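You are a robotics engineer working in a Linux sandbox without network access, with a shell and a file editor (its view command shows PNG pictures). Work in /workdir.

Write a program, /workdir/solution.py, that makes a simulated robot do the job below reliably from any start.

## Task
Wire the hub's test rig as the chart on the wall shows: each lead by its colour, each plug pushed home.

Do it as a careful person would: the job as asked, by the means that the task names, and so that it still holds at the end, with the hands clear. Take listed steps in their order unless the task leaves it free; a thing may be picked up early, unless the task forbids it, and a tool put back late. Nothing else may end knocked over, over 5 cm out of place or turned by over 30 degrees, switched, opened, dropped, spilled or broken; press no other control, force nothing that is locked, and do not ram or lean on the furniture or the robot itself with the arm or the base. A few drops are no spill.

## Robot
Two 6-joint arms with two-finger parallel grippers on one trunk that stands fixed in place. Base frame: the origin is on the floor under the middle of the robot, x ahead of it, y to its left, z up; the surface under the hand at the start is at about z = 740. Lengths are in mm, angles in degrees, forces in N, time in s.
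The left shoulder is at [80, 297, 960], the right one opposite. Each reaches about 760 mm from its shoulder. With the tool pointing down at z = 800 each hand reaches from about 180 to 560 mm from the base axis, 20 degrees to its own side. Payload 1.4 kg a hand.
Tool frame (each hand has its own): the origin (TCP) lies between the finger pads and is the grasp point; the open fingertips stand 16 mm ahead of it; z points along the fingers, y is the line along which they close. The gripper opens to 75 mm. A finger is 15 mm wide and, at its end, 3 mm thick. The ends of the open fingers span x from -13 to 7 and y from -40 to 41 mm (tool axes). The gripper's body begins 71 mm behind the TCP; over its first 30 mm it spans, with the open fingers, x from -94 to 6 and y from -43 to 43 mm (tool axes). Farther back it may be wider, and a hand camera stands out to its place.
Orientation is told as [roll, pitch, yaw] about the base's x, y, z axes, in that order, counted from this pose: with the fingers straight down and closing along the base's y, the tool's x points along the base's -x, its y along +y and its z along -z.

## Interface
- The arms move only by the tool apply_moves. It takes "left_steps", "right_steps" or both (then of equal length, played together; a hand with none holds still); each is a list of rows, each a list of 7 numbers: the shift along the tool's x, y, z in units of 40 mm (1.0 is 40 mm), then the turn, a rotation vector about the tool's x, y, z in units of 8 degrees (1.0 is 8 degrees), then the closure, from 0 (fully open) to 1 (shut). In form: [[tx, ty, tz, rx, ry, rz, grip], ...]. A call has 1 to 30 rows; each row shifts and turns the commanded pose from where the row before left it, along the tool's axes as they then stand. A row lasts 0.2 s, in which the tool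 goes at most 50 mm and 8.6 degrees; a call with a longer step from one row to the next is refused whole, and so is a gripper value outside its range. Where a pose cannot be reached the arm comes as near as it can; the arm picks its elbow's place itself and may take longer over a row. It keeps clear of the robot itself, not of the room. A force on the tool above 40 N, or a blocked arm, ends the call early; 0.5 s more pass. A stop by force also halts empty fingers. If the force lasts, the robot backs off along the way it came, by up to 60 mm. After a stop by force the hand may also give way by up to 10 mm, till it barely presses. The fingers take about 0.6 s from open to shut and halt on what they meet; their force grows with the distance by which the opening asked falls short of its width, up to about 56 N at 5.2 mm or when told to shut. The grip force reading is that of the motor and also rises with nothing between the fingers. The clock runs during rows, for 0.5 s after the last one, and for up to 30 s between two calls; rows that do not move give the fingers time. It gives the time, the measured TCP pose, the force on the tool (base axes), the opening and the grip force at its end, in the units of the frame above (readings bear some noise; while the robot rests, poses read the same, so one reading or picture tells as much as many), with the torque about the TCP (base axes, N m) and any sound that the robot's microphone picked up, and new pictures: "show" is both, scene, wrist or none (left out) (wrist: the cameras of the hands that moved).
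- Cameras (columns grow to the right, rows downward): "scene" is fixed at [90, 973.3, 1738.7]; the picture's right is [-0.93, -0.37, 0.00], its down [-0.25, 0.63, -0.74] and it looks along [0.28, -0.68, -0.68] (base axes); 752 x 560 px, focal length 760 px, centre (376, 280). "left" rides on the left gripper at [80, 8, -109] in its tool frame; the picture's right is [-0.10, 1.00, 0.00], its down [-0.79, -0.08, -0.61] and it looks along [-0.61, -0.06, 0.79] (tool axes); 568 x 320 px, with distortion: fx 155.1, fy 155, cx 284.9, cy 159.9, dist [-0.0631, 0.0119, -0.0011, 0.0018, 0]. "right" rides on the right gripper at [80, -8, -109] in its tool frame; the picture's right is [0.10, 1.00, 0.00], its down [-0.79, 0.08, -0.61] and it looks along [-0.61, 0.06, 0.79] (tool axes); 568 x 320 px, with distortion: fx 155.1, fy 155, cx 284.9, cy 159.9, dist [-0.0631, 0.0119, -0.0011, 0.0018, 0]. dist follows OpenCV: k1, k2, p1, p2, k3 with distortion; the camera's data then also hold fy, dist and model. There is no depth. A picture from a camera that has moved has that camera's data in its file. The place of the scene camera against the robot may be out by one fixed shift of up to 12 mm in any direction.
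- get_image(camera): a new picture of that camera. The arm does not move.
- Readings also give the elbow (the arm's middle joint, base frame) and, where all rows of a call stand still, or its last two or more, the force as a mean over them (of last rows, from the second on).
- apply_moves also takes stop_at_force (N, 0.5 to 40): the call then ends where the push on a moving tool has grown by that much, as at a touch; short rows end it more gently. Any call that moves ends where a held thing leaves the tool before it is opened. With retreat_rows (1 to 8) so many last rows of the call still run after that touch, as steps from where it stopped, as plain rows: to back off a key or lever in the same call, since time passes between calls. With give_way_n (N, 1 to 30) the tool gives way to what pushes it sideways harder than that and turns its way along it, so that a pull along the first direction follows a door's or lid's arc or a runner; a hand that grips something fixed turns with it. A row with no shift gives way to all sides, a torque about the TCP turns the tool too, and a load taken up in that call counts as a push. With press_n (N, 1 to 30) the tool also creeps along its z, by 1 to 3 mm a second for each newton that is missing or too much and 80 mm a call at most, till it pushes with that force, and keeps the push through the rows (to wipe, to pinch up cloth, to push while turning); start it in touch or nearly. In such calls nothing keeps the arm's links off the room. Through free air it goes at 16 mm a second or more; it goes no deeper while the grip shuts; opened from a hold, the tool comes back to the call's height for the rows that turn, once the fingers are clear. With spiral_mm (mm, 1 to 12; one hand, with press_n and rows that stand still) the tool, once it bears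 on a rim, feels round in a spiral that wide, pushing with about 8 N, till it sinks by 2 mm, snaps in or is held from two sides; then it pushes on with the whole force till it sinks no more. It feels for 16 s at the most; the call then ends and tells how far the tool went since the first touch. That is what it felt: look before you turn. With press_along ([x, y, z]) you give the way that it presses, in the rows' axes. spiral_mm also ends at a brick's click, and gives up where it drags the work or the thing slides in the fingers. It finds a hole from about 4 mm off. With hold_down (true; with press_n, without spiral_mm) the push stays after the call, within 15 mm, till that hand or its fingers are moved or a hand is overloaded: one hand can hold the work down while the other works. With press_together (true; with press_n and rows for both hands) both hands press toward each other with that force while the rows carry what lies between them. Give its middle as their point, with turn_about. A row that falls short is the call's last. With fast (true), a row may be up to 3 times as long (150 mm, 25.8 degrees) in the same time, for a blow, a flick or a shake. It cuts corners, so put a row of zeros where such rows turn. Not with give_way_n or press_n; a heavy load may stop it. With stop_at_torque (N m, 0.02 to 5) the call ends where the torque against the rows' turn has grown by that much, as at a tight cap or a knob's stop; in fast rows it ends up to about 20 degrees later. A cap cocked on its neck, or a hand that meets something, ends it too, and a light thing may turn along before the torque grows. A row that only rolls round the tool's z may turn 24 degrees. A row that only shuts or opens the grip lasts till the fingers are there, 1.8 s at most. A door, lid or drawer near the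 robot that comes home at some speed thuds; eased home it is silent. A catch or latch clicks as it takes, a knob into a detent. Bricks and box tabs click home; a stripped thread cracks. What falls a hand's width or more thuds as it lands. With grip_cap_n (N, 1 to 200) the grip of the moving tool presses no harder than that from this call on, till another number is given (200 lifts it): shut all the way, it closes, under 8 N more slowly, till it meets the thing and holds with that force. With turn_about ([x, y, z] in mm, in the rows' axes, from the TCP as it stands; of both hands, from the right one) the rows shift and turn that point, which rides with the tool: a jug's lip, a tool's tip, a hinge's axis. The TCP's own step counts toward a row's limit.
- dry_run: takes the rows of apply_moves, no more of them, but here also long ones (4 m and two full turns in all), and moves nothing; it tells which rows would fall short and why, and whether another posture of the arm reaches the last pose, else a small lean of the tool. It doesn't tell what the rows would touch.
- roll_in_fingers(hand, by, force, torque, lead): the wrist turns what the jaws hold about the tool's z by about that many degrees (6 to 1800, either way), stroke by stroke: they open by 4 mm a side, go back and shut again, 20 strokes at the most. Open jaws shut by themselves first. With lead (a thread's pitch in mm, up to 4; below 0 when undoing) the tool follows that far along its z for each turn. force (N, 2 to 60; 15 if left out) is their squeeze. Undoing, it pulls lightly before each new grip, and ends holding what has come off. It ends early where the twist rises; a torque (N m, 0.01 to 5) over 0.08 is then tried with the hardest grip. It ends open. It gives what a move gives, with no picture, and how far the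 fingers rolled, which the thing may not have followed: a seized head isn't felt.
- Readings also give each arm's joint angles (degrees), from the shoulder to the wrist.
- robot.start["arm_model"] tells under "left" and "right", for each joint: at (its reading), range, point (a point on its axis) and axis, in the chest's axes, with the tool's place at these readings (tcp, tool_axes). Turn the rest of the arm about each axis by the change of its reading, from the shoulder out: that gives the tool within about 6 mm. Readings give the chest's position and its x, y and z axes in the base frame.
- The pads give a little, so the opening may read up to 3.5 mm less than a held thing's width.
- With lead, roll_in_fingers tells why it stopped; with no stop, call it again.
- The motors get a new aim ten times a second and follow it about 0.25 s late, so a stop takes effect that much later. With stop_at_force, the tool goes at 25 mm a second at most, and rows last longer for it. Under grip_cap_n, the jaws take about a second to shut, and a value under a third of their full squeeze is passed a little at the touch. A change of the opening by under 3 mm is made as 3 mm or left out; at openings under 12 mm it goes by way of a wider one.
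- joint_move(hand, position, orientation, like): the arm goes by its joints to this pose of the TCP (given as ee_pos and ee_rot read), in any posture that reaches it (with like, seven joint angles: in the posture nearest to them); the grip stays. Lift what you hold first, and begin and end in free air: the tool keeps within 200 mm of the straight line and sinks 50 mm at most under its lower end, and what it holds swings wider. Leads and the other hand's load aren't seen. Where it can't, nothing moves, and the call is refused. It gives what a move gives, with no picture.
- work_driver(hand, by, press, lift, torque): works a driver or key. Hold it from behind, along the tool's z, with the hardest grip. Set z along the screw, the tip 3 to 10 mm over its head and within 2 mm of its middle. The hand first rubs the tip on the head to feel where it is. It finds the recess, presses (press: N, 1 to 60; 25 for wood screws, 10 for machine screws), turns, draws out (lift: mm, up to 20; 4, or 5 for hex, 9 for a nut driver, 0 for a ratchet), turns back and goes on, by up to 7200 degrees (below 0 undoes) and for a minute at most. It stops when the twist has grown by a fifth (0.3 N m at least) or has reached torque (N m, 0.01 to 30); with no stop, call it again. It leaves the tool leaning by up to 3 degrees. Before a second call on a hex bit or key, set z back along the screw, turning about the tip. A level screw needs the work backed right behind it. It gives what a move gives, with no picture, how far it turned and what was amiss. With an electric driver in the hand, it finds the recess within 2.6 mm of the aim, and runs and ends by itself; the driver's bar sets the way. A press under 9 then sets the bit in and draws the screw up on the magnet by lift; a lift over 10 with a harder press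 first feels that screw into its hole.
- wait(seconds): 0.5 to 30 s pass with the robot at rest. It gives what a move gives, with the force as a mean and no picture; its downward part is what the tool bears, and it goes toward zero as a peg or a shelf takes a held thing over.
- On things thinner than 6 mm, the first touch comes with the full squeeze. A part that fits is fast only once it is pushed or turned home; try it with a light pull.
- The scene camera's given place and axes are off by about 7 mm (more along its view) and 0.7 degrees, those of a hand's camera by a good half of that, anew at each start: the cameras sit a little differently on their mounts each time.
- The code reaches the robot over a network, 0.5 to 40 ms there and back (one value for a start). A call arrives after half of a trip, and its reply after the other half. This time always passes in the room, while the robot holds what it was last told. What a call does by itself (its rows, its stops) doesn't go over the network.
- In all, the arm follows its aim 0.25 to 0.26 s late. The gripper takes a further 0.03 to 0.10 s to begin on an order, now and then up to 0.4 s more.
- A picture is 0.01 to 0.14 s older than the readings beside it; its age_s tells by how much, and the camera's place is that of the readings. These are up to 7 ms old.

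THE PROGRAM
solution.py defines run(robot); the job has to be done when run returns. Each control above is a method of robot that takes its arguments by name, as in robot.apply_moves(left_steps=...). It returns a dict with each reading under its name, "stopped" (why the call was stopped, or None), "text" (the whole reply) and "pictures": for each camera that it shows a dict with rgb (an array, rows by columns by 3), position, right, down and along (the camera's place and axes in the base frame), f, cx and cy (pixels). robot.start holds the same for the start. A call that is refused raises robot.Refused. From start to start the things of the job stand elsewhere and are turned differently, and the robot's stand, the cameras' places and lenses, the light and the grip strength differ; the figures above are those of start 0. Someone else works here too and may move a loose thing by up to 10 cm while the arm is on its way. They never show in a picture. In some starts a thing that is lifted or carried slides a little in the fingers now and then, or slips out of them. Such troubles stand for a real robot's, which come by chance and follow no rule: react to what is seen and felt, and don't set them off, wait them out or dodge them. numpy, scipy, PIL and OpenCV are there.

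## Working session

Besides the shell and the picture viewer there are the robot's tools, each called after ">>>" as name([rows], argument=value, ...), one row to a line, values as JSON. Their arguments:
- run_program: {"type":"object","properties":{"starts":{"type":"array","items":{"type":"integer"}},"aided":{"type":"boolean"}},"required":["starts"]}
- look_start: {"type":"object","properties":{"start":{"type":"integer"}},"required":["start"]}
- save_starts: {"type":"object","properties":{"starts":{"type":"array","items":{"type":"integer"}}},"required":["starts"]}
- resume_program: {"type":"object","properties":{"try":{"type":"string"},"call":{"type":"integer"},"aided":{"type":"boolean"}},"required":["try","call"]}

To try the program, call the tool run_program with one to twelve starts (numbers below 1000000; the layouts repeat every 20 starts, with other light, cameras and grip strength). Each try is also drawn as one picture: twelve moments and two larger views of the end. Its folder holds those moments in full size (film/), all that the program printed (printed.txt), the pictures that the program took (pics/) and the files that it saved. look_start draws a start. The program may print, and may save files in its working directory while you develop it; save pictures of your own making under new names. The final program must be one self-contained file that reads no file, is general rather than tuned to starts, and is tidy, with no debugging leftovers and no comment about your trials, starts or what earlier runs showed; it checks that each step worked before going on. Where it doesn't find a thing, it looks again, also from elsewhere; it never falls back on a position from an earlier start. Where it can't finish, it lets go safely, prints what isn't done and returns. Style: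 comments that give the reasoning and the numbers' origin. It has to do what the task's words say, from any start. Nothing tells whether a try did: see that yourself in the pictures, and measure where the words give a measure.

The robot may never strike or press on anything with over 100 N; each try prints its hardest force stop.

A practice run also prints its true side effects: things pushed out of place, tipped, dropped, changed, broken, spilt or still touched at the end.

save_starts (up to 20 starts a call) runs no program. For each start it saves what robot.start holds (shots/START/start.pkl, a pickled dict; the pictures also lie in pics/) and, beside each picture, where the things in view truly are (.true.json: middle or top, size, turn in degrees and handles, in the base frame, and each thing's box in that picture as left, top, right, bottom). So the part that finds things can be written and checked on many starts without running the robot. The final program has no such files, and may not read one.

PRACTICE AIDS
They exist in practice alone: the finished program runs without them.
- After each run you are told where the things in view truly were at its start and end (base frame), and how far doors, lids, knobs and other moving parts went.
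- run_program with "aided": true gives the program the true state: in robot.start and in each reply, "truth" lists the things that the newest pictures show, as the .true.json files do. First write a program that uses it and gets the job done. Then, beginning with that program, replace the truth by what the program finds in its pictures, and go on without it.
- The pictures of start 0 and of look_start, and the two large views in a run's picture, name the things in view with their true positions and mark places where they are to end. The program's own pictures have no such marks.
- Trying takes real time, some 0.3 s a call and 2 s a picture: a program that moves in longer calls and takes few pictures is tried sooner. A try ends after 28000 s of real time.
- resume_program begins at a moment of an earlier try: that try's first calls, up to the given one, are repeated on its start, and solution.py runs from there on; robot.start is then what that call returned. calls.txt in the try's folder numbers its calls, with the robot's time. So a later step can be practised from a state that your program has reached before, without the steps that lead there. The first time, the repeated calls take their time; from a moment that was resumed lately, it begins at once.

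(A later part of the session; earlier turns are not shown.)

```bash
cd /workdir; cat src/60_job.py
```

```text
# ------------------------------------------------------- looking for the plugs

def mouth_of(socket):
    return shift(y=-SOCKETS[socket][0])


def plug_for(socket):
    return PLUGS[SOCKETS[socket][1]]


def postures(socket):
    """The models of this socket's plug: lying flat and, unless it is round, on its side."""
    kind = SOCKETS[socket][1]
    return [PLUGS[kind]] + ([ON_SIDE[kind]] if kind in ON_SIDE else [])


def watching(x, y, lean):
    """The tool's pose from which its camera sees this place on the bench sharply, and the rig's front beyond it."""
    sin, cos = np.sin(np.radians(lean)), np.cos(np.radians(lean))
    back, above = 80 * cos + 109 * sin, 109 * cos - 80 * sin     # the camera, from the tool
    ahead = (32 + above - BENCH) * np.tan(np.radians(lean + 2))  # 12 degrees inside the picture's edge
    return leaning([min(x - ahead + back, -55), y, 32], lean)


class Loose:
    """A plug on the bench, taken to be the one for this socket. `rest` is how much of the views speaks against it."""

    def __init__(self, colour, socket, place, views, bench):
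        self.colour, self.socket, self.views, self.bench = colour, socket, views, bench
        fits = [(*fit_lying(views, plug, place), plug) for plug in postures(socket)]
        self.rest, self.place, self.plug = min(fits, key=lambda fit: fit[0] + 0.2 * (fit[2] is not plug_for(socket)))
        self.cord = trace(bench.whole(colour), self.place)
        self.mate, self.askew, self.raised, self.roll = None, False, 0.0, 0.0

    def examine(self):
        """See whether a cord holds it askew or off the bench. Flat plugs read within 1.2 mm, 12 and 9 degrees."""
        place, raised, roll, pitch = fit_free(self.views, self.plug, self.place)
        log('free', place - self.place, raised, roll, pitch)   #DBG
        if raised > 1.6 or raised > -0.5 and (abs(roll) > 13 or abs(pitch) > 10):
            self.place, self.askew, self.raised, self.roll = place, True, max(raised, 0), roll


class Scout:
    """The two hands, which take turns, and what their cameras find."""

    def __init__(self, robot):
        self.robot, self.finder = robot, RigFinder()
        self.left, self.right = (Hand(robot, side, self.finder, np.eye(4)) for side in ("left", "right"))
        self.active = self.right
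        self.chart = None
        self.seated = set()
        self.expected = {}   # for each lead: the places where its loose plugs should be
        self.phantoms = []   # where a plug seemed to lie, but none was felt

    def colour_for(self, socket):
        return next(colour for colour, sockets in self.chart.items() if socket in sockets)

    def empty_sockets(self, colour):
        return [name for name in self.chart[colour] if name not in self.seated]

    def park(self, hand):
        side = 1 if hand is self.left else -1
        for height in (70, 32, 110):
            here = hand.tool(hand.bound_for)
            if here[2, 3] < 100:   # the elbow can't fold enough to rise straight from the bench's front edge
                hand.travel(leaning([-110, here[1, 3], height], 20))
            hand.move(inverse(hand.rig_pose()) @ leaning([300, side * 480, 1000], 10, side * 30))
            if hand.go():
                break

    def use(self, hand):
        if hand is not self.active:
            self.park(self.active)
            self.active = hand
        return hand

    def hands_for(self, y):
        """Both hands, that on whose side y lies first; near the middle the hand at work goes on."""
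        y += self.active.rig_pose()[1, 3] + (25 if self.active is self.left else -25)
        return (self.left, self.right) if y > 0 else (self.right, self.left)

    def hand_for(self, socket, place):
        """The hand that reaches both socket and plug, or else the plug."""
        home = shift(3) @ mouth_of(socket) @ grasp_of(plug_for(socket))
        for hand in self.hands_for(home[1, 3]):
            if hand.reaches(home, leaning([max(place[0], -160), place[1], BENCH + 15], 25)):
                return hand
        return self.hands_for(place[1])[0]

    def find_rig(self):
        """Look ahead, from well above all that may stand on the bench, until the rig's front is recognised."""
        for hand, side in ((self.left, 1), (self.right, -1)):
            for x, y, z in ((360, 60, 930), (400, 0, 960), (340, 180, 920)):
                self.use(hand).move(leaning([x, side * y, z], 45))
                hand.go()
                view = View(self.robot.get_image(camera=hand.side)["pictures"][hand.side])
                view.fixed, view.tool, view.gap = False, None, 0; note(hand, view, 'find')   #DBG
                if self.finder.discover(view):
                    self.left.rig = self.right.rig = shift(*(view.told - view.T)[:2, 3], BENCH_HEIGHT - BENCH)
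                    log('RIG', hand.side, (x, y, z), view.landmarks, self.left.rig[:3, 3])   #DBG
                    return True
        return False

    def look_from(self, hand, goals, tag):
        """A picture from the first of these poses that the hand reaches, drawn to its own side if need be."""
        for pull in range(0, 300, 25):
            for goal in goals:
                goal = shift(y=pull if hand.side == "left" else -pull) @ goal
                if hand.reaches(goal):
                    hand.travel(goal, ALOFT if self.seated else 32)
                    return [hand.look(tag)]
        return []

    def survey(self):
        """Let each hand learn its own errors, map the bench on the way and read the chart. Returns whether all worked."""
        bench = Bench()
        for hand, row in ((self.left, (280, 120, -20)), (self.right, (370, 520, 670))):
            self.use(hand)
            high = self.look_from(hand, [leaning([-140, -row[1], 120], 25)], 'survey')
            high += self.look_from(hand, [leaning([-110, -row[1] + 40, 80], 35, -15)], 'survey')
            near = sum((self.look_from(hand, [leaning([-70, -s, 45], 22)], 'scan') for s in row), [])
            if not any(view.fixed for view in high + near):
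                return False
            hand.grip(20)
            far = sum((self.look_from(hand, [leaning([-190, -s, 35], -8), leaning([-160, -s, 40], 10)], 'scan')
                       for s in row[::-1]), [])
            hand.find_fingers([high + near, far])
            log('fingers', hand.state, [v.fixed for v in high + near + far])   #DBG
            for view in near + far:
                view.tool = view.T @ inverse(hand.mount())
            bench.add(near + far)
            for place in ((0, -325, 320), (-50, -280, 310), (20, -370, 330)):
                for view in [] if self.chart else self.look_from(hand, [leaning(place, 60)], 'chart'):
                    self.chart = read_chart(view)
                    log('CHART', self.chart, read_chart.best.min(1).max())   #DBG
        if not self.chart:
            return False
        for colour, sockets in self.chart.items():
            self.expected[colour] = [np.array([-100.0, mouth_of(name)[1, 3], 0]) for name in sockets]
            self.expected[colour] = self.spots(bench, colour) or self.expected[colour]
        return True

    def spots(self, bench, colour, lenient=False):
        """The most plug-like places of this colour, one for each empty socket at most. A free plug scores over 0.7."""
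        sockets, rated = self.empty_sockets(colour), []
        # A plug on its side looks round.
        for score, place in spot_plugs(bench.whole(colour), {SOCKETS[name][1] for name in sockets} | {"round"}):
            score -= 0.15 * sum(apart(place, phantom) < 8 for phantom in self.phantoms)
            score -= max(0, min(apart(place, there) for there in self.expected[colour]) - 150) / 800
            rated.append((score, place))
        rated.sort(key=lambda spot: -spot[0])
        log('spots', colour, [(s[0], s[1].round()) for s in rated[:4]])   #DBG
        least = 0.3 if lenient else 0.45 if colour == "grey" else 0.58
        return [place for score, place in rated if score > least][:len(sockets)]

    def follow_others(self, bench, colour):
        """Note where this map shows the other leads' plugs, as one lead's cord often drags another."""
        for other, places in self.expected.items():
            if other != colour and places and bench.shows(places):
                spots = self.spots(bench, other)
                self.expected[other] = spots if len(spots) == len(self.empty_sockets(other)) else places

    def hover(self, hand, x, y, sides=(40, -40), tag='hover'):
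        self.use(hand).opening = 10
        sides = sorted(sides, key=lambda side: abs(y + side - hand.tool()[1, 3]))
        return sum((self.look_from(hand, [watching(x, y + side, lean) for lean in (25, 10, -5)], tag)
                    for side in sides), [])

    def search(self, bench, colour, x, y):
        """Look farther and farther round the point where a plug was expected."""
        row = sorted(range(20, -700, -135), key=lambda there: abs(there - y))
        for points in ([(x - 70, y)], [(-40, y + 110), (-40, y - 110), (-160, y - 110), (-160, y + 110)],
                       [(x, y) for y in sorted(row[2:]) for x in (-60, -200)]):
            for x, y in points:
                bench.add(self.hover(self.hands_for(y)[0], x, np.clip(y, -700, 30), (0,), 'search'))
            spots = self.spots(bench, colour) or self.spots(bench, colour, lenient=len(points) > 1)
            if len(spots) == len(self.empty_sockets(colour)) or spots and len(points) > 1:
                break
        return spots

    def identify(self, colour, spots, views, bench):
        """Tell which socket each plug is for: by its kind if that shows, else so that the cord is not crossed."""
        spots, sockets = sorted(spots, key=lambda place: -place[1]), self.empty_sockets(colour)
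        if len(spots) < len(sockets):
            sockets.sort(key=lambda name: abs(mouth_of(name)[1, 3] - spots[0][1]))
        orders = [sockets] if plug_for(sockets[0]) is plug_for(sockets[-1]) else [sockets, sockets[::-1]]
        ways = [[Loose(colour, *pair, views, bench) for pair in zip(order, spots)] for order in orders]
        return min(ways, key=lambda way: sum(loose.rest for loose in way) + 0.3 * (way is not ways[0]))

    def sight(self, colour, urgency):
        """Find the lead's loose plugs, the most urgent one first, and look at that one closely."""
        places = self.expected[colour]
        aim = np.mean([behind(place, 12.5) for place in places if apart(place, places[0]) < 110], 0)
        socket = min(self.empty_sockets(colour), key=lambda name: abs(mouth_of(name)[1, 3] - aim[1]))
        for attempt in range(3):
            views = self.hover(self.hand_for(socket, aim), *aim[:2])
            bench = Bench().add(views)
            spots = self.spots(bench, colour) or self.spots(bench, colour, lenient=attempt > 0)
            if len(spots) < (1 if attempt else len(self.empty_sockets(colour))):
                spots = self.search(bench, colour, *aim[:2])
            if not spots:
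                log('NOT FOUND', colour, truth(colour))   #DBG
                return []
            plugs = sorted(self.identify(colour, spots, views, bench), key=urgency, reverse=True)
            self.expected[colour] = [loose.place for loose in plugs]
            socket, off = plugs[0].socket, behind(plugs[0].place, 12.5) - aim
            if -20 < off[0] < 50 and abs(off[1]) < 55:
                break
            aim = aim + off
        for loose, mate in itertools.permutations(plugs, 2):
            loose.mate = mate
        self.follow_others(bench, colour)
        log('SIGHT', socket, [(p.place, p.rest, len(p.cord)) for p in plugs], 'truth', truth(colour))   #DBG
        return plugs

    def strike_off(self, socket):
        """Note that a socket has lost its plug, which then lies somewhere before it."""
        self.seated.remove(socket)
        self.expected[self.colour_for(socket)].append(np.array([-60, mouth_of(socket)[1, 3], 0]))

    def inspect(self):
        """Look along the sockets for plugs that have come out again."""
        views, row = [], (-40, 60, 160, 270, 380, 490, 590, 690)
        for s in row if self.active is self.left else row[::-1]:
            hand = self.use(self.hands_for(-s)[0])
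            hand.opening = 0
            views += self.look_from(hand, [leaning([-62, -s, 34], 22)], 'inspect')
        for socket in sorted(self.seated):
            close = [view for view in views if view.fixed and abs(view.T[1, 3] + SOCKETS[socket][0]) < 170]
            empty = [x for x in (self.finder.mouth_likeness(view, socket) for view in close) if x is not None]
            log('INSPECT', socket, np.array(empty), np.zeros(1))   #DBG
            if empty and np.mean(sorted(empty)[-2:]) > 0.72:   # a mouth with a plug in it stays under 0.62
                self.strike_off(socket)


# -------------------------------------------------------------------- the job

PATIENCE = 6      # steps spent on one plug (a failed push counts twice) before its lead is begun another way
ROLL = 55         # how far the wrist can roll a plug that it holds low over the bench
TIME_LIMIT = 2400  # the job takes about 1000 s


class Grasp:
    """A way to take a loose plug: by its body, or by its cord at a station behind that."""

    def __init__(self, loose, point, station, lean, reverse):
        self.loose, self.station, self.lean, self.reverse = loose, station, lean, reverse
        self.place, self.point = loose.place, point   # where the plug lies, and where the fingers come down
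        self.width, self.height = loose.plug.body[1:] if station == BODY else (4, loose.plug.body[2] / 2 + 3)
        self.direct = (station, lean, reverse) == (BODY, LEAN, False)   # only this one fits before a socket
        self.cost, self.held = 0.0, None

    def tool(self, place, lean=None, roll=0):
        """The tool's pose with the plug at this place; another lean or a roll tilts the plug with the hand."""
        plug, lean = self.loose.plug, self.lean if lean is None else lean
        lift = shift(z=22 * np.sin(np.radians(abs(lean - self.lean))))
        point = lying_at(plug, *place) @ inverse(lying_at(plug, *self.place)) @ lying_at(plug, *self.point)
        return lift @ point @ nudge([0, 0, 0, roll, 0, 0]) @ grasp_of(plug, lean, 0, self.reverse)

    def askew(self):
        """The tool's pose that meets a raised or rolled plug squarely, the fingertips 2 mm under its middle."""
        loose, under = self.loose, self.height / 2 - 2
        most = np.degrees(np.arcsin(min((loose.raised + under) / (self.width / 2 + 7), 0.5)))   # keeps them off the bench
        middle = shift(z=loose.raised) @ lying_at(loose.plug, *self.point)
        middle = middle @ nudge([0, 0, 0, np.clip(loose.roll, -most, most), 0, 0])
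        return middle @ shift(z=under) @ grasp_of(loose.plug, self.lean, 0, self.reverse)


class Job(Scout):
    def __init__(self, robot):
        super().__init__(robot)
        self.bights = {}
< truncated lines 273-514 >
...l, tool[2, 3])] if tool is not None]
        hand.move(shift(z=50) @ hand.tool(hand.bound_for), *way, step=35)
        hand.go(); log('WRING', len(way), (hand.command - hand.told())[:3, 3], hand.gap(), truth(loose.colour))   #DBG
        hand.move(*way[::-1], step=35)
        hand.go()
        return -side * ROLL

    def open_out(self, hand, grasp):
        """Carry a lead's first plug sideways to its socket: that opens its U and leaves the mate well before the rig.

        Rising on the way keeps the U from standing up. Near a seated cord the
        plug has to rise over that first, and it hangs the higher the nearer the rig.
        """
        loose, here = grasp.loose, hand.tool(hand.bound_for)
        place, end = place_of(here @ grasp.held), mouth_of(loose.socket)[1, 3]
        x, y = min(place[0], -56), place[1] + np.clip(end - place[1], -55, 55)
        if intrusion(self.taken_room(loose.colour), loose.plug, np.linspace(place, [x, y, place[2]], 6)).max() > -12:
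            hand.move(shift(z=np.interp(place[0], (-160, -80), (18, 57))) @ here, step=30)
            hand.pause()
        way = [pose(euler(yaw=place[2] / 2), (x, y, 20)), shift(x, end, 22)]
        hand.move(*[T @ inverse(grasp.held) for T in way], step=30)

    def deliver(self, hand, grasp):
        """Carry the held plug to its socket and push it home, or else lay it down again."""
        loose, mate, mouth = grasp.loose, grasp.loose.mate, mouth_of(grasp.loose.socket)
        y, end = loose.place[1], mouth[1, 3]
        log('TRY', loose.socket.replace(' ', '_'), SOCKETS[loose.socket][1], 0)   #DBG
        if mate:
            self.open_out(hand, grasp)
        if hand.bring(loose.plug, grasp.held, mouth):
            home = hand.plug_in(loose.plug, grasp.held, mouth)
            log('DONE' if home else 'FAILED', loose.socket, len(self.seated) + 1, hand.reading['time'] if home else hand.gap())   #DBG
            if home or not hand.withdraw():   # one that sticks half way is left to the inspection
                hand.let_go(loose.plug.body[1])
                self.seated.add(loose.socket)
                dragged = mate.place + [0, 0.1 * (end - y), 0] if mate else loose.place
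                self.expected[loose.colour] = [dragged for _ in self.empty_sockets(loose.colour)]
                return
            loose.place = np.array([-80, end, 0])
        else: log('FAILED', 'caught', hand.gap())   #DBG
        self.failures[loose.socket] += 1
        if hand.gap() < 2:   # it has slipped out somewhere on the way
            self.expected[loose.colour][0] = np.array([-80, (y + end) / 2, 0])
        else:
            self.set_aside(hand, grasp, *self.staging_costs(hand, loose), lifted=True)

    def make_room(self, colour):
        """Move the later leads' plugs out of where this lead's cord is going to hang. Returns whether any was there."""
        def depth(places):
            return intrusion(self.bights[colour], PLUGS["round"], places).max()

        if colour == "orange":   # there is no room beside that one, so what lies under it is lifted out afterwards
            return False
        moves = self.shifted.total()
        for other in list(LEADS)[:list(LEADS).index(colour):-1]:
            while self.expected[other] and self.shifted[colour, other] < 4:
                allowed = 3 + 5 * self.shifted[colour, other]   # a cord draws its plug back a little after each move
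                if depth(self.expected[other]) < allowed:
                    break
                self.shifted[colour, other] += 1
                plugs = self.sight(other, lambda loose: depth(loose.place))
                plugs = [loose for loose in plugs if depth(loose.place) > allowed]
                if not plugs:
                    self.shifted[colour, other] += 1
                    break
                plans = [(loose, *self.waiting_costs(loose, both=len(plugs) > 1)) for loose in plugs]
                loose, places, costs = min(plans, key=lambda plan: plan[2].min())
                log('ROOM', colour, depth(loose.place), places[costs.argmin()], costs.min(), loose.place)   #DBG
                taken = self.pick_up(loose, direct=False)
                if taken:
                    self.set_aside(*taken, places, costs, haste=0.3)
        return self.shifted.total() > moves

    def take_seated(self, socket, farther_back=0.0):
        """Take a plug where it sits in its socket. Returns the hand, and the plug's pose in it or None.

        One that hangs half out can't be held straight, so it is unplugged and laid on the bench.
        """
        plug, mouth = plug_for(socket), mouth_of(socket)
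        hand = self.use(self.hand_for(socket, place_of(mouth)))
        grasp = shift(-farther_back) @ grasp_of(plug)
        pitch, yaw = fit_seated(hand.come_over(mouth @ grasp, plug.body[2] + 1), plug, mouth)
        log('lever', socket, yaw); log('droop', pitch)   #DBG
        sits = levered(plug, mouth, 0, np.clip(yaw, -12, 12))   # turned farther, the hand would meet the box
        aside = carry(levered(plug, mouth, pitch, 0.8 * yaw), [BODY, 0, 0]) - carry(sits, [BODY, 0, 0])
        aside *= [0, 1, 1] * np.array(pitch < 0)
        spacing = min(abs(s - SOCKETS[socket][0]) for name, (s, _) in SOCKETS.items() if name != socket)
        opening = min(spacing, 36) - 5 - abs(aside[1])   # the fingers half way to the next socket
        view = hand.take(shift(*aside) @ sits @ grasp, opening, plug.body[2] + 1 - aside[2], 3.2)
        if not (view and hand.holds(plug)):
            return hand, None
        if pitch == 0:
            return hand, held_at(view, sits)
        log('HANGS', socket)   #DBG
        if hand.withdraw():
            self.strike_off(socket)
            grasp = self.holding(socket, np.array([-80, mouth[1, 3], 0]), inverse(grasp))
            self.set_aside(hand, grasp, *self.staging_costs(hand, grasp.loose), lifted=True)
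        return hand, None

    def holding(self, socket, place, held):
        """The grasp on a plug that was not picked up from the bench, as if it had lain at this place."""
        loose = Loose(self.colour_for(socket), socket, place, [], Bench())
        grasp = Grasp(loose, behind(place, -BODY), BODY, LEAN, False)
        grasp.held = held
        return grasp

    def pull_through(self, colour):
        """Free a lead whose second plug is lost or caught: unplug the first and lift it till the whole lead hangs clear.

        The second is then let down behind the bights, on top of all, and the first goes back in.
        """
        (socket,), (other,) = self.seated.intersection(self.chart[colour]), self.empty_sockets(colour)
        hand, held = self.take_seated(socket)
        y = mouth_of(socket)[1, 3]
        log('PULL', socket, held is not None, hand.gap())   #DBG
        if held is None or not hand.withdraw():
            hand.let_go(plug_for(socket).body[1])
            return
        self.seated.remove(socket)
        back = max(-155, 375 - hand.rig[0, 3])   # it lands up to 100 mm behind the hand, and has to be within reach
        there = np.clip(y + 100 * np.sign(mouth_of(other)[1, 3] - y), -680, -40)
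        hand.move(leaning([-70, y, 60], LEAN), leaning([-120, y, 150], LEAN), step=25)
        hand.hoist(leaning([back, there, 0], LEAN), cord_length(self.chart[colour]) + 10)
        hand.move(leaning([back - 15, y, 130], LEAN), step=25)
        self.deliver(hand, self.holding(socket, np.array([back - 35, there, 0]), held))

    def is_buried(self, loose):
        """Whether a plug lies under a seated cord's bight."""
        return (intrusion(self.taken_room(loose.colour), loose.plug, loose.place)[0] > 8
                and not any(apart(loose.place, place) < 45 for place in self.on_top))

    def lift_out(self, plugs):
        """Take a loose lead by the middle of its cord, lift it clear of what lies over it and lay it down in the open."""
        hand, colour = self.active, plugs[0].colour
        for _ in range(2):
            self.follow_cords(hand, plugs)
            grasps = [self.best_grasp(hand, loose, direct=False, lifting=True) for loose in plugs]
            grasp = min(filter(None, grasps), key=lambda grasp: grasp.cost, default=None)
            if grasp and grasp.cost < 1.2:
                break
        log('LIFT', grasp and (grasp.station, grasp.lean, grasp.reverse, grasp.cost, grasp.point), [len(p.cord) for p in plugs])   #DBG
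        if not grasp or not self.close_on(hand, grasp):
            return False
        found = self.best_place(hand, grasp, *self.landing_costs(grasp, plugs), roll=0, haste=0.2)
        place, goal = found or (grasp.place, grasp.tool(grasp.place))
        self.expected[colour] = [moved(loose.place, grasp.place, place)[0] for loose in plugs]
        log('LAND', self.expected[colour], goal[:3, 3])   #DBG
        # The plugs hang nearly under the hand, which draws back as it comes down, so that they point at the rig.
        hand.hoist(shift(min(place[0] - 20, -90) - goal[0, 3]) @ goal, cord_length(self.chart[colour]) + 30 + grasp.station)
        hand.lay_down(goal)
        self.on_top += self.expected[colour]
        return True

    def wire(self, colour):
        """Plug a lead in. Each step puts a plug into its socket, or at least where it can be taken better.

        A cord keeps its U shape, so a plug drags its mate along. The one that
        has farthest to go outwards goes first: that opens the U, where moving
        inwards would wind it into a loop.
        """
        def urgency(loose):
            outwards = (mouth_of(loose.socket)[1, 3] - loose.place[1]) * (1 if loose.socket == self.chart[colour][0] else -1)
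            outwards += 60 * (loose.socket == "supply 12 V")   # its mate then swings away from the grey bight, not under it
            stubborn = self.on_side[loose.socket] // 2   # such a one can be wrung once its mate is in
            return (outwards if effort < PATIENCE else -outwards) - 999 * stubborn

        effort, lifts = 0, 0
        most_lifts = 3 if plug_for(self.chart[colour][0]).round else 1   # each may twist the cord and turn a flat plug over
        self.on_top, self.staged = [], []
        for _ in range(16):
            empty = self.empty_sockets(colour)
            if not empty or self.active.reading["time"] > TIME_LIMIT:
                return
            self.firm.clear()
            if len(empty) == 1 and colour in FORCE: FORCE.remove(colour); effort = 99   #DBG
            if effort >= PATIENCE and len(empty) == 1:
                self.pull_through(colour)
                effort = 0
                continue
            self.make_room(colour)
            plugs = self.sight(colour, urgency)
            if self.make_room(colour):   # for what that look has shown
                continue
            if not plugs and len(empty) == 2:
                return
            if len(empty) == 2 and (lifts < most_lifts and any(map(self.is_buried, plugs)) or effort > 3 + 4 * lifts):
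                lifts += 1
                if self.lift_out(plugs):
                    continue
            effort += 1 if plugs else PATIENCE
            taken = plugs and self.pick_up(plugs[0], direct=True)
            if taken:
                hand, grasp = taken
                if WRING and len(empty) == 1:   #DBG
                    self.set_aside(hand, grasp, *self.staging_costs(hand, plugs[0])); effort = 0; self.staged = []; WRING.pop(0)   #DBG
                    if not WRING: self.sight(colour, urgency); return   #DBG
                    continue   #DBG
                if grasp.direct and hand.reaches(shift(3) @ mouth_of(plugs[0].socket) @ grasp_of(plugs[0].plug)):
                    self.deliver(hand, grasp)
                    effort = 0 if plugs[0].socket in self.seated else effort + 1
                else:
                    self.set_aside(hand, grasp, *self.staging_costs(hand, plugs[0]))

    def press_again(self, socket):
        """Push a seated plug once more: work beside it may have drawn it out by a few millimetres, which hardly shows."""
        plug, mouth = plug_for(socket), mouth_of(socket)
        self.left.heard = self.right.heard = ""
        hand, held = self.take_seated(socket, 3)   # so the fingers clear the box even if it is far from home
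        if held is not None:
            start = hand.tool()[0, 3]
            snapped = hand.push_home(plug, held, mouth, PUSHES[:1])   # straight, as rocking can lever a seated plug out
            log('AGAIN', socket, snapped, hand.tool()[0, 3] - start)   #DBG
            if abs(hand.tool()[0, 3] - start) < 1.5:   # one that is home gives by 0.3 mm; any other gets another turn
                self.firm.add(socket)
        else: log('AGAIN', socket, 'MISSED', hand.gap())   #DBG
        hand.let_go(plug.body[1])
        hand.go()
        if "pop" in hand.heard.split("snap")[-1]:   # some plug's catch has let go
            self.firm.clear()

    def work(self):
        if not (self.find_rig() and self.survey()):
            print("Not done: no lead is wired, as the rig or its chart could not be made out.")
            return
        self.bights = {colour: bight(sockets) for colour, sockets in self.chart.items()}
        for _ in range(8):
            for colour in LEADS:
                if ONLY and colour not in ONLY: continue   #DBG
                self.wire(colour)
            if ONLY: return self.inspect()   #DBG
            self.inspect()
            if len(self.seated) == len(SOCKETS):
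                if self.firm == self.seated:
                    return
                for socket in SOCKETS if self.active is self.left else reversed(SOCKETS):
                    if socket not in self.firm:
                        self.press_again(socket)
            if self.active.reading["time"] > TIME_LIMIT:
                return

    def finish(self):
        self.active.grip(max(self.active.opening, self.active.gap() + 10))
        self.park(self.active)
        for colour, sockets in (self.chart or {}).items():
            for socket in sockets:
                if socket not in self.seated:
                    print("Not done: the %s lead is not in %s." % (colour, socket))
                elif socket not in self.firm:
                    print("Not checked: the %s lead is in %s, but may not be right home." % (colour, socket))


TIME_LIMIT = 2100   #DBG
ONLY = []   #DBG
FORCE = []   #DBG
WRING = []   #DBG


def run(robot):
    robot = record(robot)   #DBG
    k = layout(robot); ONLY.append('grey' if k > 7 else 'red'); WRING.extend([[5, 5, 5, 5], [4, 4, 4, 4], [3, 5, 4, 3]][k % 3])   #DBG
    job = Job(robot)
    try:
        job.work()
    except Exception:   #DBG
        import traceback; log(traceback.format_exc()); print(traceback.format_exc()[-300:])   #DBG
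    finally:
        log('END', len(job.seated), job.active.reading['time'])   #DBG
        if len(job.seated) < 16: job.firm = set(SOCKETS)   #DBG
        job.seated |= set(SOCKETS) if len(job.seated) < 12 else set()   #DBG
        job.finish()
```

```bash
cd /workdir; sed -n 268,520p src/60_job.py
```

```text
class Job(Scout):
    def __init__(self, robot):
        super().__init__(robot)
        self.bights = {}
        self.tried = []             # points where the fingers have come down without getting a plug's body
        self.on_top = []            # places where a plug was laid from above, so no cord lies over it
        self.staged = []            # places where a plug was laid to be taken again
        self.failures = Counter()   # by socket: plugs that did not go home
        self.shifted = Counter()    # by pair of leads: how often the second was moved to make room for the first
        self.on_side = Counter()    # by socket: how often its plug was found lying on its side
        self.firm = set()           # sockets whose plugs were pressed again, and left alone since

    # --- planning

    def hanging(self, colour, planned=False):
        """The bights of the other leads that are plugged in, and if `planned` of all that come before this one."""
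        before = list(LEADS)[:list(LEADS).index(colour)] if planned else []
        maps = [bights for other, bights in self.bights.items()
                if other in before or other != colour and self.seated.intersection(self.chart[other])]
        return np.array(maps + [np.full_like(self.bights[colour], -99)])

    def taken_room(self, colour, planned=False):
        return self.hanging(colour, planned).max(0)

    def hanging_cords(self, colour):
        """A map of where the other leads' cords should hang; they keep within about 12 mm of their bights' edges."""
        return ramp(np.abs(self.hanging(colour)).min(0), 14, 5)

    def best_grasp(self, hand, loose, direct, lifting=False):
        """The grasp that promises most. A plug under seated cords is better drawn out by its own than lifted."""
        clutter, own = loose.bench.clutter([loose]), loose.bench.whole(loose.colour)
        room, cords = self.taken_room(loose.colour), self.hanging_cords(loose.colour)
        free = any(apart(loose.place, place) < 35 for place in self.on_top)
        holds = [(behind(loose.place, -BODY), BODY)] + [(place, -38 - 6 * k) for k, place in enumerate(loose.cord)][1::2]
        options = []
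        for (point, station), lean, reverse in itertools.product(holds, (LEAN, 25, 10, -5), (False, True)):
            grasp = Grasp(loose, point, station, lean, reverse)
            if abs((point[2] + 180 * reverse + 180) % 360 - 180) > 100:
                continue
            beside = grasp.width / 2 + np.arange(2.0, 8)
            fingers = grid(range(-10, 8), np.r_[beside, -beside])
            cost = 0 if grasp.direct and direct else 0.9 + abs(lean - (20 if station == BODY else 12)) / 200
            cost += 4 * mean_at(clutter, point, fingers)[0]
            cost += 1.5 * mean_at(clutter, point, grid(range(-45, -10, 2), range(-16, 17, 2)))[0]
            cost += 1.2 * sum(apart(point, there) < 8 for there in self.tried)
            if lifting:   # the nearer to the cord's middle, the better the lead hangs
                cost += 1.3 + station / 150
            elif station != BODY:
                cost += 0.6 - station / 300
            if station != BODY:
                cost -= 0.5 * mean_at(own, point, grid([-4, 0, 4], [0]))[0]
            if not free:
                cost += 1.8 * ramp(mean_at(room, point, [(-10, 0)])[0], -6, 10) + 0.6 * mean_at(cords, point, fingers)[0]
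            grasp.cost = cost
            options.append(grasp)
        for grasp in sorted(options, key=lambda option: option.cost):
            goal = grasp.tool(grasp.place)
            if hand.reaches(goal, shift(z=25) @ goal) and is_clear(goal, grasp.width + 12, self.seated):
                return grasp
        return None

    def choose_grasp(self, loose, direct):
        """A hand and its best grasp, or None. If that is a poor one, more of the cord is looked at first."""
        first = self.hand_for(loose.socket, loose.place)
        for again in (False, True):
            for hand in (first, self.left if first is self.right else self.right):
                grasp = self.best_grasp(hand, loose, direct)
                if grasp:
                    break
            if again or grasp and grasp.cost < 1.5:
                return grasp and (hand, grasp)
            self.follow_cords(first, [loose])

    def follow_cords(self, hand, plugs):
        """Look at where the map of these plugs' cords ends, and trace them further."""
        end = behind(np.mean([loose.cord[-1] for loose in plugs], 0) * [1, 1, len(plugs) == 1], 30 * len(plugs))
        plugs[0].bench.add(self.hover(hand, max(end[0], -250), end[1], (0,), 'search'))
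        for loose in plugs:
            loose.cord = trace(loose.bench.whole(loose.colour), loose.place)

    def staging_costs(self, hand, loose):
        """Places for a plug that is to go in next, with their costs: free, turned to the rig and towards its socket."""
        here, mouth = loose.place, mouth_of(loose.socket)
        stride = 70 if hand.reaches(mouth @ grasp_of(loose.plug)) else 130   # else the other hand has to get it
        wanted = here[1] + np.clip(mouth[1, 3] - here[1], -stride, stride)
        places = grid(range(-65, -205, -15), wanted + np.arange(-96, 97, 12),
                      {np.clip(here[2], -most, most) for most in (20, 55, 85, 180)})
        costs = np.abs(places - [-85, wanted, 0]) @ [1 / 200, 1 / 150, 1 / 60]
        costs += 0.4 * ramp(intrusion(self.taken_room(loose.colour), loose.plug, places), -5, 15)
        costs += 1.5 * mean_at(self.hanging_cords(loose.colour), places, grid(range(-70, 9, 3), (-10, 0, 10)))
        costs += 0.4 * sum(np.hypot(*(places - there)[:, :2].T) < 30 for there in self.tried + self.staged)
        return places, costs + self.crowding(loose.bench.clutter([loose]), loose, places)

    def waiting_costs(self, loose, both):
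        """Places for a plug that has to wait out of the way; with `both`, there must be room for its mate beside it."""
        places = grid(range(-50, -222, -7), loose.place[1] + np.arange(-112, 113, 7), [np.clip(loose.place[2], -35, 35)])
        room, plugs = self.taken_room(loose.colour, True), [loose, loose.mate] if both else [loose]
        clutter = loose.bench.clutter(plugs)
        costs = np.abs(places - loose.place) @ [1 / 400, 1 / 200, 0]
        for plug in plugs:
            its = places + [0, 33 * np.sign(plug.place[1] - loose.place[1]), 0]
            costs += np.maximum(intrusion(room, plug.plug, its) + 6, 0) / 8
            costs += self.crowding(clutter, plug, its, cord=4, uncrossed=plug is loose)
        if loose.mate and not both:   # or the two might end on either side of a bight
            costs += 1.5 * ramp(np.abs(places[:, 1] - loose.mate.place[1]), 55, 110)
        return places, costs

    def drawing_costs(self, grasp):
        """Places to which a plug can be drawn along its cord, with their costs: best out from under all others."""
        loose, ways = grasp.loose, grid(range(20, 170, 10), range(-45, 46, 15))
        angles = np.arctan2(*(grasp.point - grasp.place)[1::-1]) + np.radians(ways[:, 1])
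        places = grasp.place + ways[:, :1] * np.c_[np.cos(angles), np.sin(angles), 0 * angles]
        costs = np.abs(ways) @ [1 / 250, 1 / 90]
        costs += np.maximum(intrusion(self.taken_room(loose.colour, True), loose.plug, places) + 10, 0) / 20
        costs += 2 * ramp(self.active.rig[0, 3] + places[:, 0], 320, 270)   # nearer the robot, no hand can take it
        return places, costs + self.crowding(loose.bench.clutter([loose]), loose, places, cord=0) / 2

    def landing_costs(self, grasp, plugs):
        """Places for the held lead's plug when the lead is laid down as it lay, with their costs for both plugs."""
        loose = grasp.loose
        middle = np.mean([mouth_of(name)[1, 3] for name in self.chart[loose.colour]])
        skew = np.degrees(np.angle(sum(np.exp(1j * np.radians(plug.place[2])) for plug in plugs)))
        places = grid(range(-70, -215, -10), middle + np.arange(-160, 161, 8), grasp.place[2] - skew * np.array([1, 0.5, 0]))
        room, clutter, costs = self.taken_room(loose.colour, True), loose.bench.clutter(plugs), 0
        for plug in plugs:
            its = moved(plug.place, grasp.place, places)
            costs += np.abs(its - [-110, middle, 0]) @ [1 / 300, 1 / 400, 1 / 200]
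            costs += np.clip(intrusion(room, plug.plug, its) + 15, 0, 40) / 30
            costs += self.crowding(clutter, plug, its, cord=1, uncrossed=False)
        return places, costs

    @staticmethod
    def crowding(clutter, loose, places, cord=1.5, uncrossed=True):
        """The cost of lying on other leads, beyond the plug's mate (which would twist the cord) or off the bench."""
        costs = 4 * mean_at(clutter, places, grid(range(-36, 9, 2), range(-18, 19, 2)))
        costs += cord * mean_at(clutter, places, grid(range(-100, -36, 3), range(-8, 9, 2)))
        if loose.mate and uncrossed:
            mate = loose.mate.place[1]
            costs += 1.5 * ramp((places[:, 1] - mate) * np.sign(loose.place[1] - mate), 26, 10)
        return costs + 99 * (np.abs(places[:, 1] + 353) > 378)   # the bench reaches from y = 46 to -752

    def best_place(self, hand, grasp, places, costs, roll, haste):
        """The cheapest place that the hand reaches, and the tool's pose there. `haste` is what a direct grasp is worth."""
        best, least = None, 50
        for k in np.argsort(costs):
            if costs[k] > least:
                break
            direct = lying_at(grasp.loose.plug, *places[k]) @ grasp_of(plug_for(grasp.loose.socket))
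            cost = costs[k] + haste * (not any(each.reaches(direct) for each in (self.left, self.right)))
            for lean in range(int(grasp.lean), -6, -15) if cost < least else []:
                goal = grasp.tool(places[k], lean, roll)
                if hand.reaches(goal, shift(z=22) @ goal) and is_clear(goal, 28, self.seated):
                    best, least = (places[k], goal), cost
                    break
        return best

    # --- doing

    def close_on(self, hand, grasp):
        """Come down and shut the fingers. Returns whether they hold what they were meant to."""
        loose, goal, by_body = grasp.loose, grasp.tool(grasp.place), grasp.station == BODY
        self.use(hand)
        if not by_body:   # only fingers that bear on the bench get below a cord's middle
            view = hand.take(shift(z=-2) @ goal, grasp.width + 12, grasp.height + loose.raised + 2, 4.2)
        elif (loose.askew or grasp.direct and self.failures[loose.socket] % 2) and hand.reaches(grasp.askew()):
            view = hand.take(goal, grasp.width + 9, grasp.height + 2, 4, grasp.askew())
        else:
            view = hand.take(goal, grasp.width + 12, grasp.height + loose.raised, 5)
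        # The width between the fingers tells the plug's kind better than the pictures do. A cord reads under 4 mm.
        felt = [(socket, plug) for socket in [loose.socket] + self.empty_sockets(loose.colour)
                for plug in postures(socket) if by_body and view and hand.holds(plug)]
        log('shut', view is not None, hand.gap(), view and view.tool[2, 3] - goal[2, 3])   #DBG
        if felt:
            loose.socket, loose.plug = felt[0]
            grasp.held = held_at(view, shift(*view.dragged) @ lying_at(loose.plug, *loose.place))
            grasp.direct &= view.tool[2, 3] - goal[2, 3] < 2.2 and loose.plug is plug_for(loose.socket)
            return True
        self.tried.append(grasp.point)
        if by_body and view and hand.gap() < 3:
            self.phantoms.append(loose.place)
        if by_body or not view or hand.gap() > 4:
            hand.let_go(max(grasp.width, hand.gap()))
            return False
        return True

    def pick_up(self, loose, direct):
        """Take hold of a plug and slide it out from under other leads. Returns the hand and its grasp, or None."""
        loose.examine()
        hand, grasp = self.choose_grasp(loose, direct) or (None, None)
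        if not grasp:
            log('NO GRASP')   #DBG
            self.phantoms.append(loose.place)
            return None
        log('GRASP', hand.side, (grasp.station, grasp.lean, grasp.reverse), grasp.cost, 'askew' * loose.askew)   #DBG
        if not self.close_on(hand, grasp):
            return None
        place = behind(loose.place, self.overlap(loose) if grasp.station == BODY else 0)
        place = place if hand.reaches(shift(8) @ grasp.tool(place)) else loose.place
        front = max(behind(place, -10)[0], grasp.point[0] + place[0] - loose.place[0])
        hand.move(shift(min(0, -46 - front), 0, 6) @ grasp.tool(place), step=20)   # seated plugs reach to x = -38
        return hand, grasp

    def overlap(self, loose):
        """How far a plug has to slide back before it is lifted, lest its front take another cord along."""
        cords = self.hanging_cords(loose.colour)
        if mean_at(cords, loose.place, grid(range(-52, -30, 3), (-10, 10)))[0] > 0.4:   # the fingers would catch one
            return 0
        front = grid(range(-8, 14, 2), range(-14, 15, 2))
        lying, hanging = (mean_at(each, loose.place, front)[0] for each in (loose.bench.clutter([loose]), cords))
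        return 22 if lying > 0.08 or hanging > 0.4 else 0

    def set_aside(self, hand, grasp, places, costs, lifted=False, haste=0.7):
        """Lay the held plug down in the best of these places; one that lay on its side is rolled over."""
        loose, rolls, room = grasp.loose, (0,), self.taken_room(grasp.loose.colour)
        if grasp.station == BODY and (loose.plug is not plug_for(loose.socket) or WRING and loose.colour in ONLY and len(self.empty_sockets(loose.colour)) == 1):
            self.on_side[loose.socket] += 1
            roll = ROLL * (-1) ** self.on_side[loose.socket]   # which way the cord lets it lie flat is not known
            if self.seated.intersection(self.chart[loose.colour]) and not grasp.reverse:
                roll, lifted = self.wring(hand, loose), True
            rolls = (roll, 0.7 * roll, 0)
        elif grasp.station != BODY and (grasp.station < -62 or intrusion(room, loose.plug, grasp.place)[0] > 5):
            (places, costs), haste = self.drawing_costs(grasp), 0.2
        found = next(filter(None, (self.best_place(hand, grasp, places, costs, roll, haste) for roll in rolls)), None)
        place, goal = found or (grasp.place, grasp.tool(grasp.place))
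        # Sliding keeps the lead flat and draws it out from under others, but the fingers must not meet any.
        way = np.linspace(grasp.point, np.r_[carry(goal, [0, 0, 16])[:2], grasp.point[2]], 12)
        low = not lifted and View.sample(room, on_map(way, grid([0], [-9, 9]))).max() < 0
        log('ASIDE', place, low, found is not None)   #DBG
        hand.lay_down(goal, low)
        self.staged.append(place)
        self.on_top += [] if low or grasp.station != BODY else [place]
        self.expected[loose.colour] = [place] + ([loose.mate.place] if loose.mate else [])

    def wring(self, hand, loose):
        """Carry the held plug in an arc over its seated mate and back. Returns the roll that goes the same way.

        A twist that has set in the cord holds the plug on its side, and brings it back from any roll
        of the wrist. The arc twists the cord by some 300 degrees, of which it keeps about a quarter turn.
        """
        (mate,) = self.seated.intersection(self.chart[loose.colour])
        y, radius = mouth_of(mate)[1, 3], cord_length(self.chart[loose.colour]) - 48   # a slacker cord would throw a loop
        side, way = np.sign(mouth_of(loose.socket)[1, 3] - y), []
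        for angle, yaw in ((25, 0), (55, 0), (90, 10), (120, 40), (145, 65))[:WRING[0] if WRING else 9]:
            bend = (-110, y + side * radius * np.cos(np.radians(angle)), radius * np.sin(np.radians(angle)))
            tool = pose(euler(yaw=-side * yaw), bend) @ shift(50) @ grasp_of(loose.plug)   # the cord bends behind its cone
            way += [tool for tool in [hand.aloft(tool, tool[2, 3])] if tool is not None]
        hand.move(shift(z=50) @ hand.tool(hand.bound_for), *way, step=35)
        hand.go(); log('WRING', len(way), (hand.command - hand.told())[:3, 3], hand.gap(), truth(loose.colour))   #DBG
        hand.move(*way[::-1], step=35)
        hand.go()
        return -side * ROLL
```

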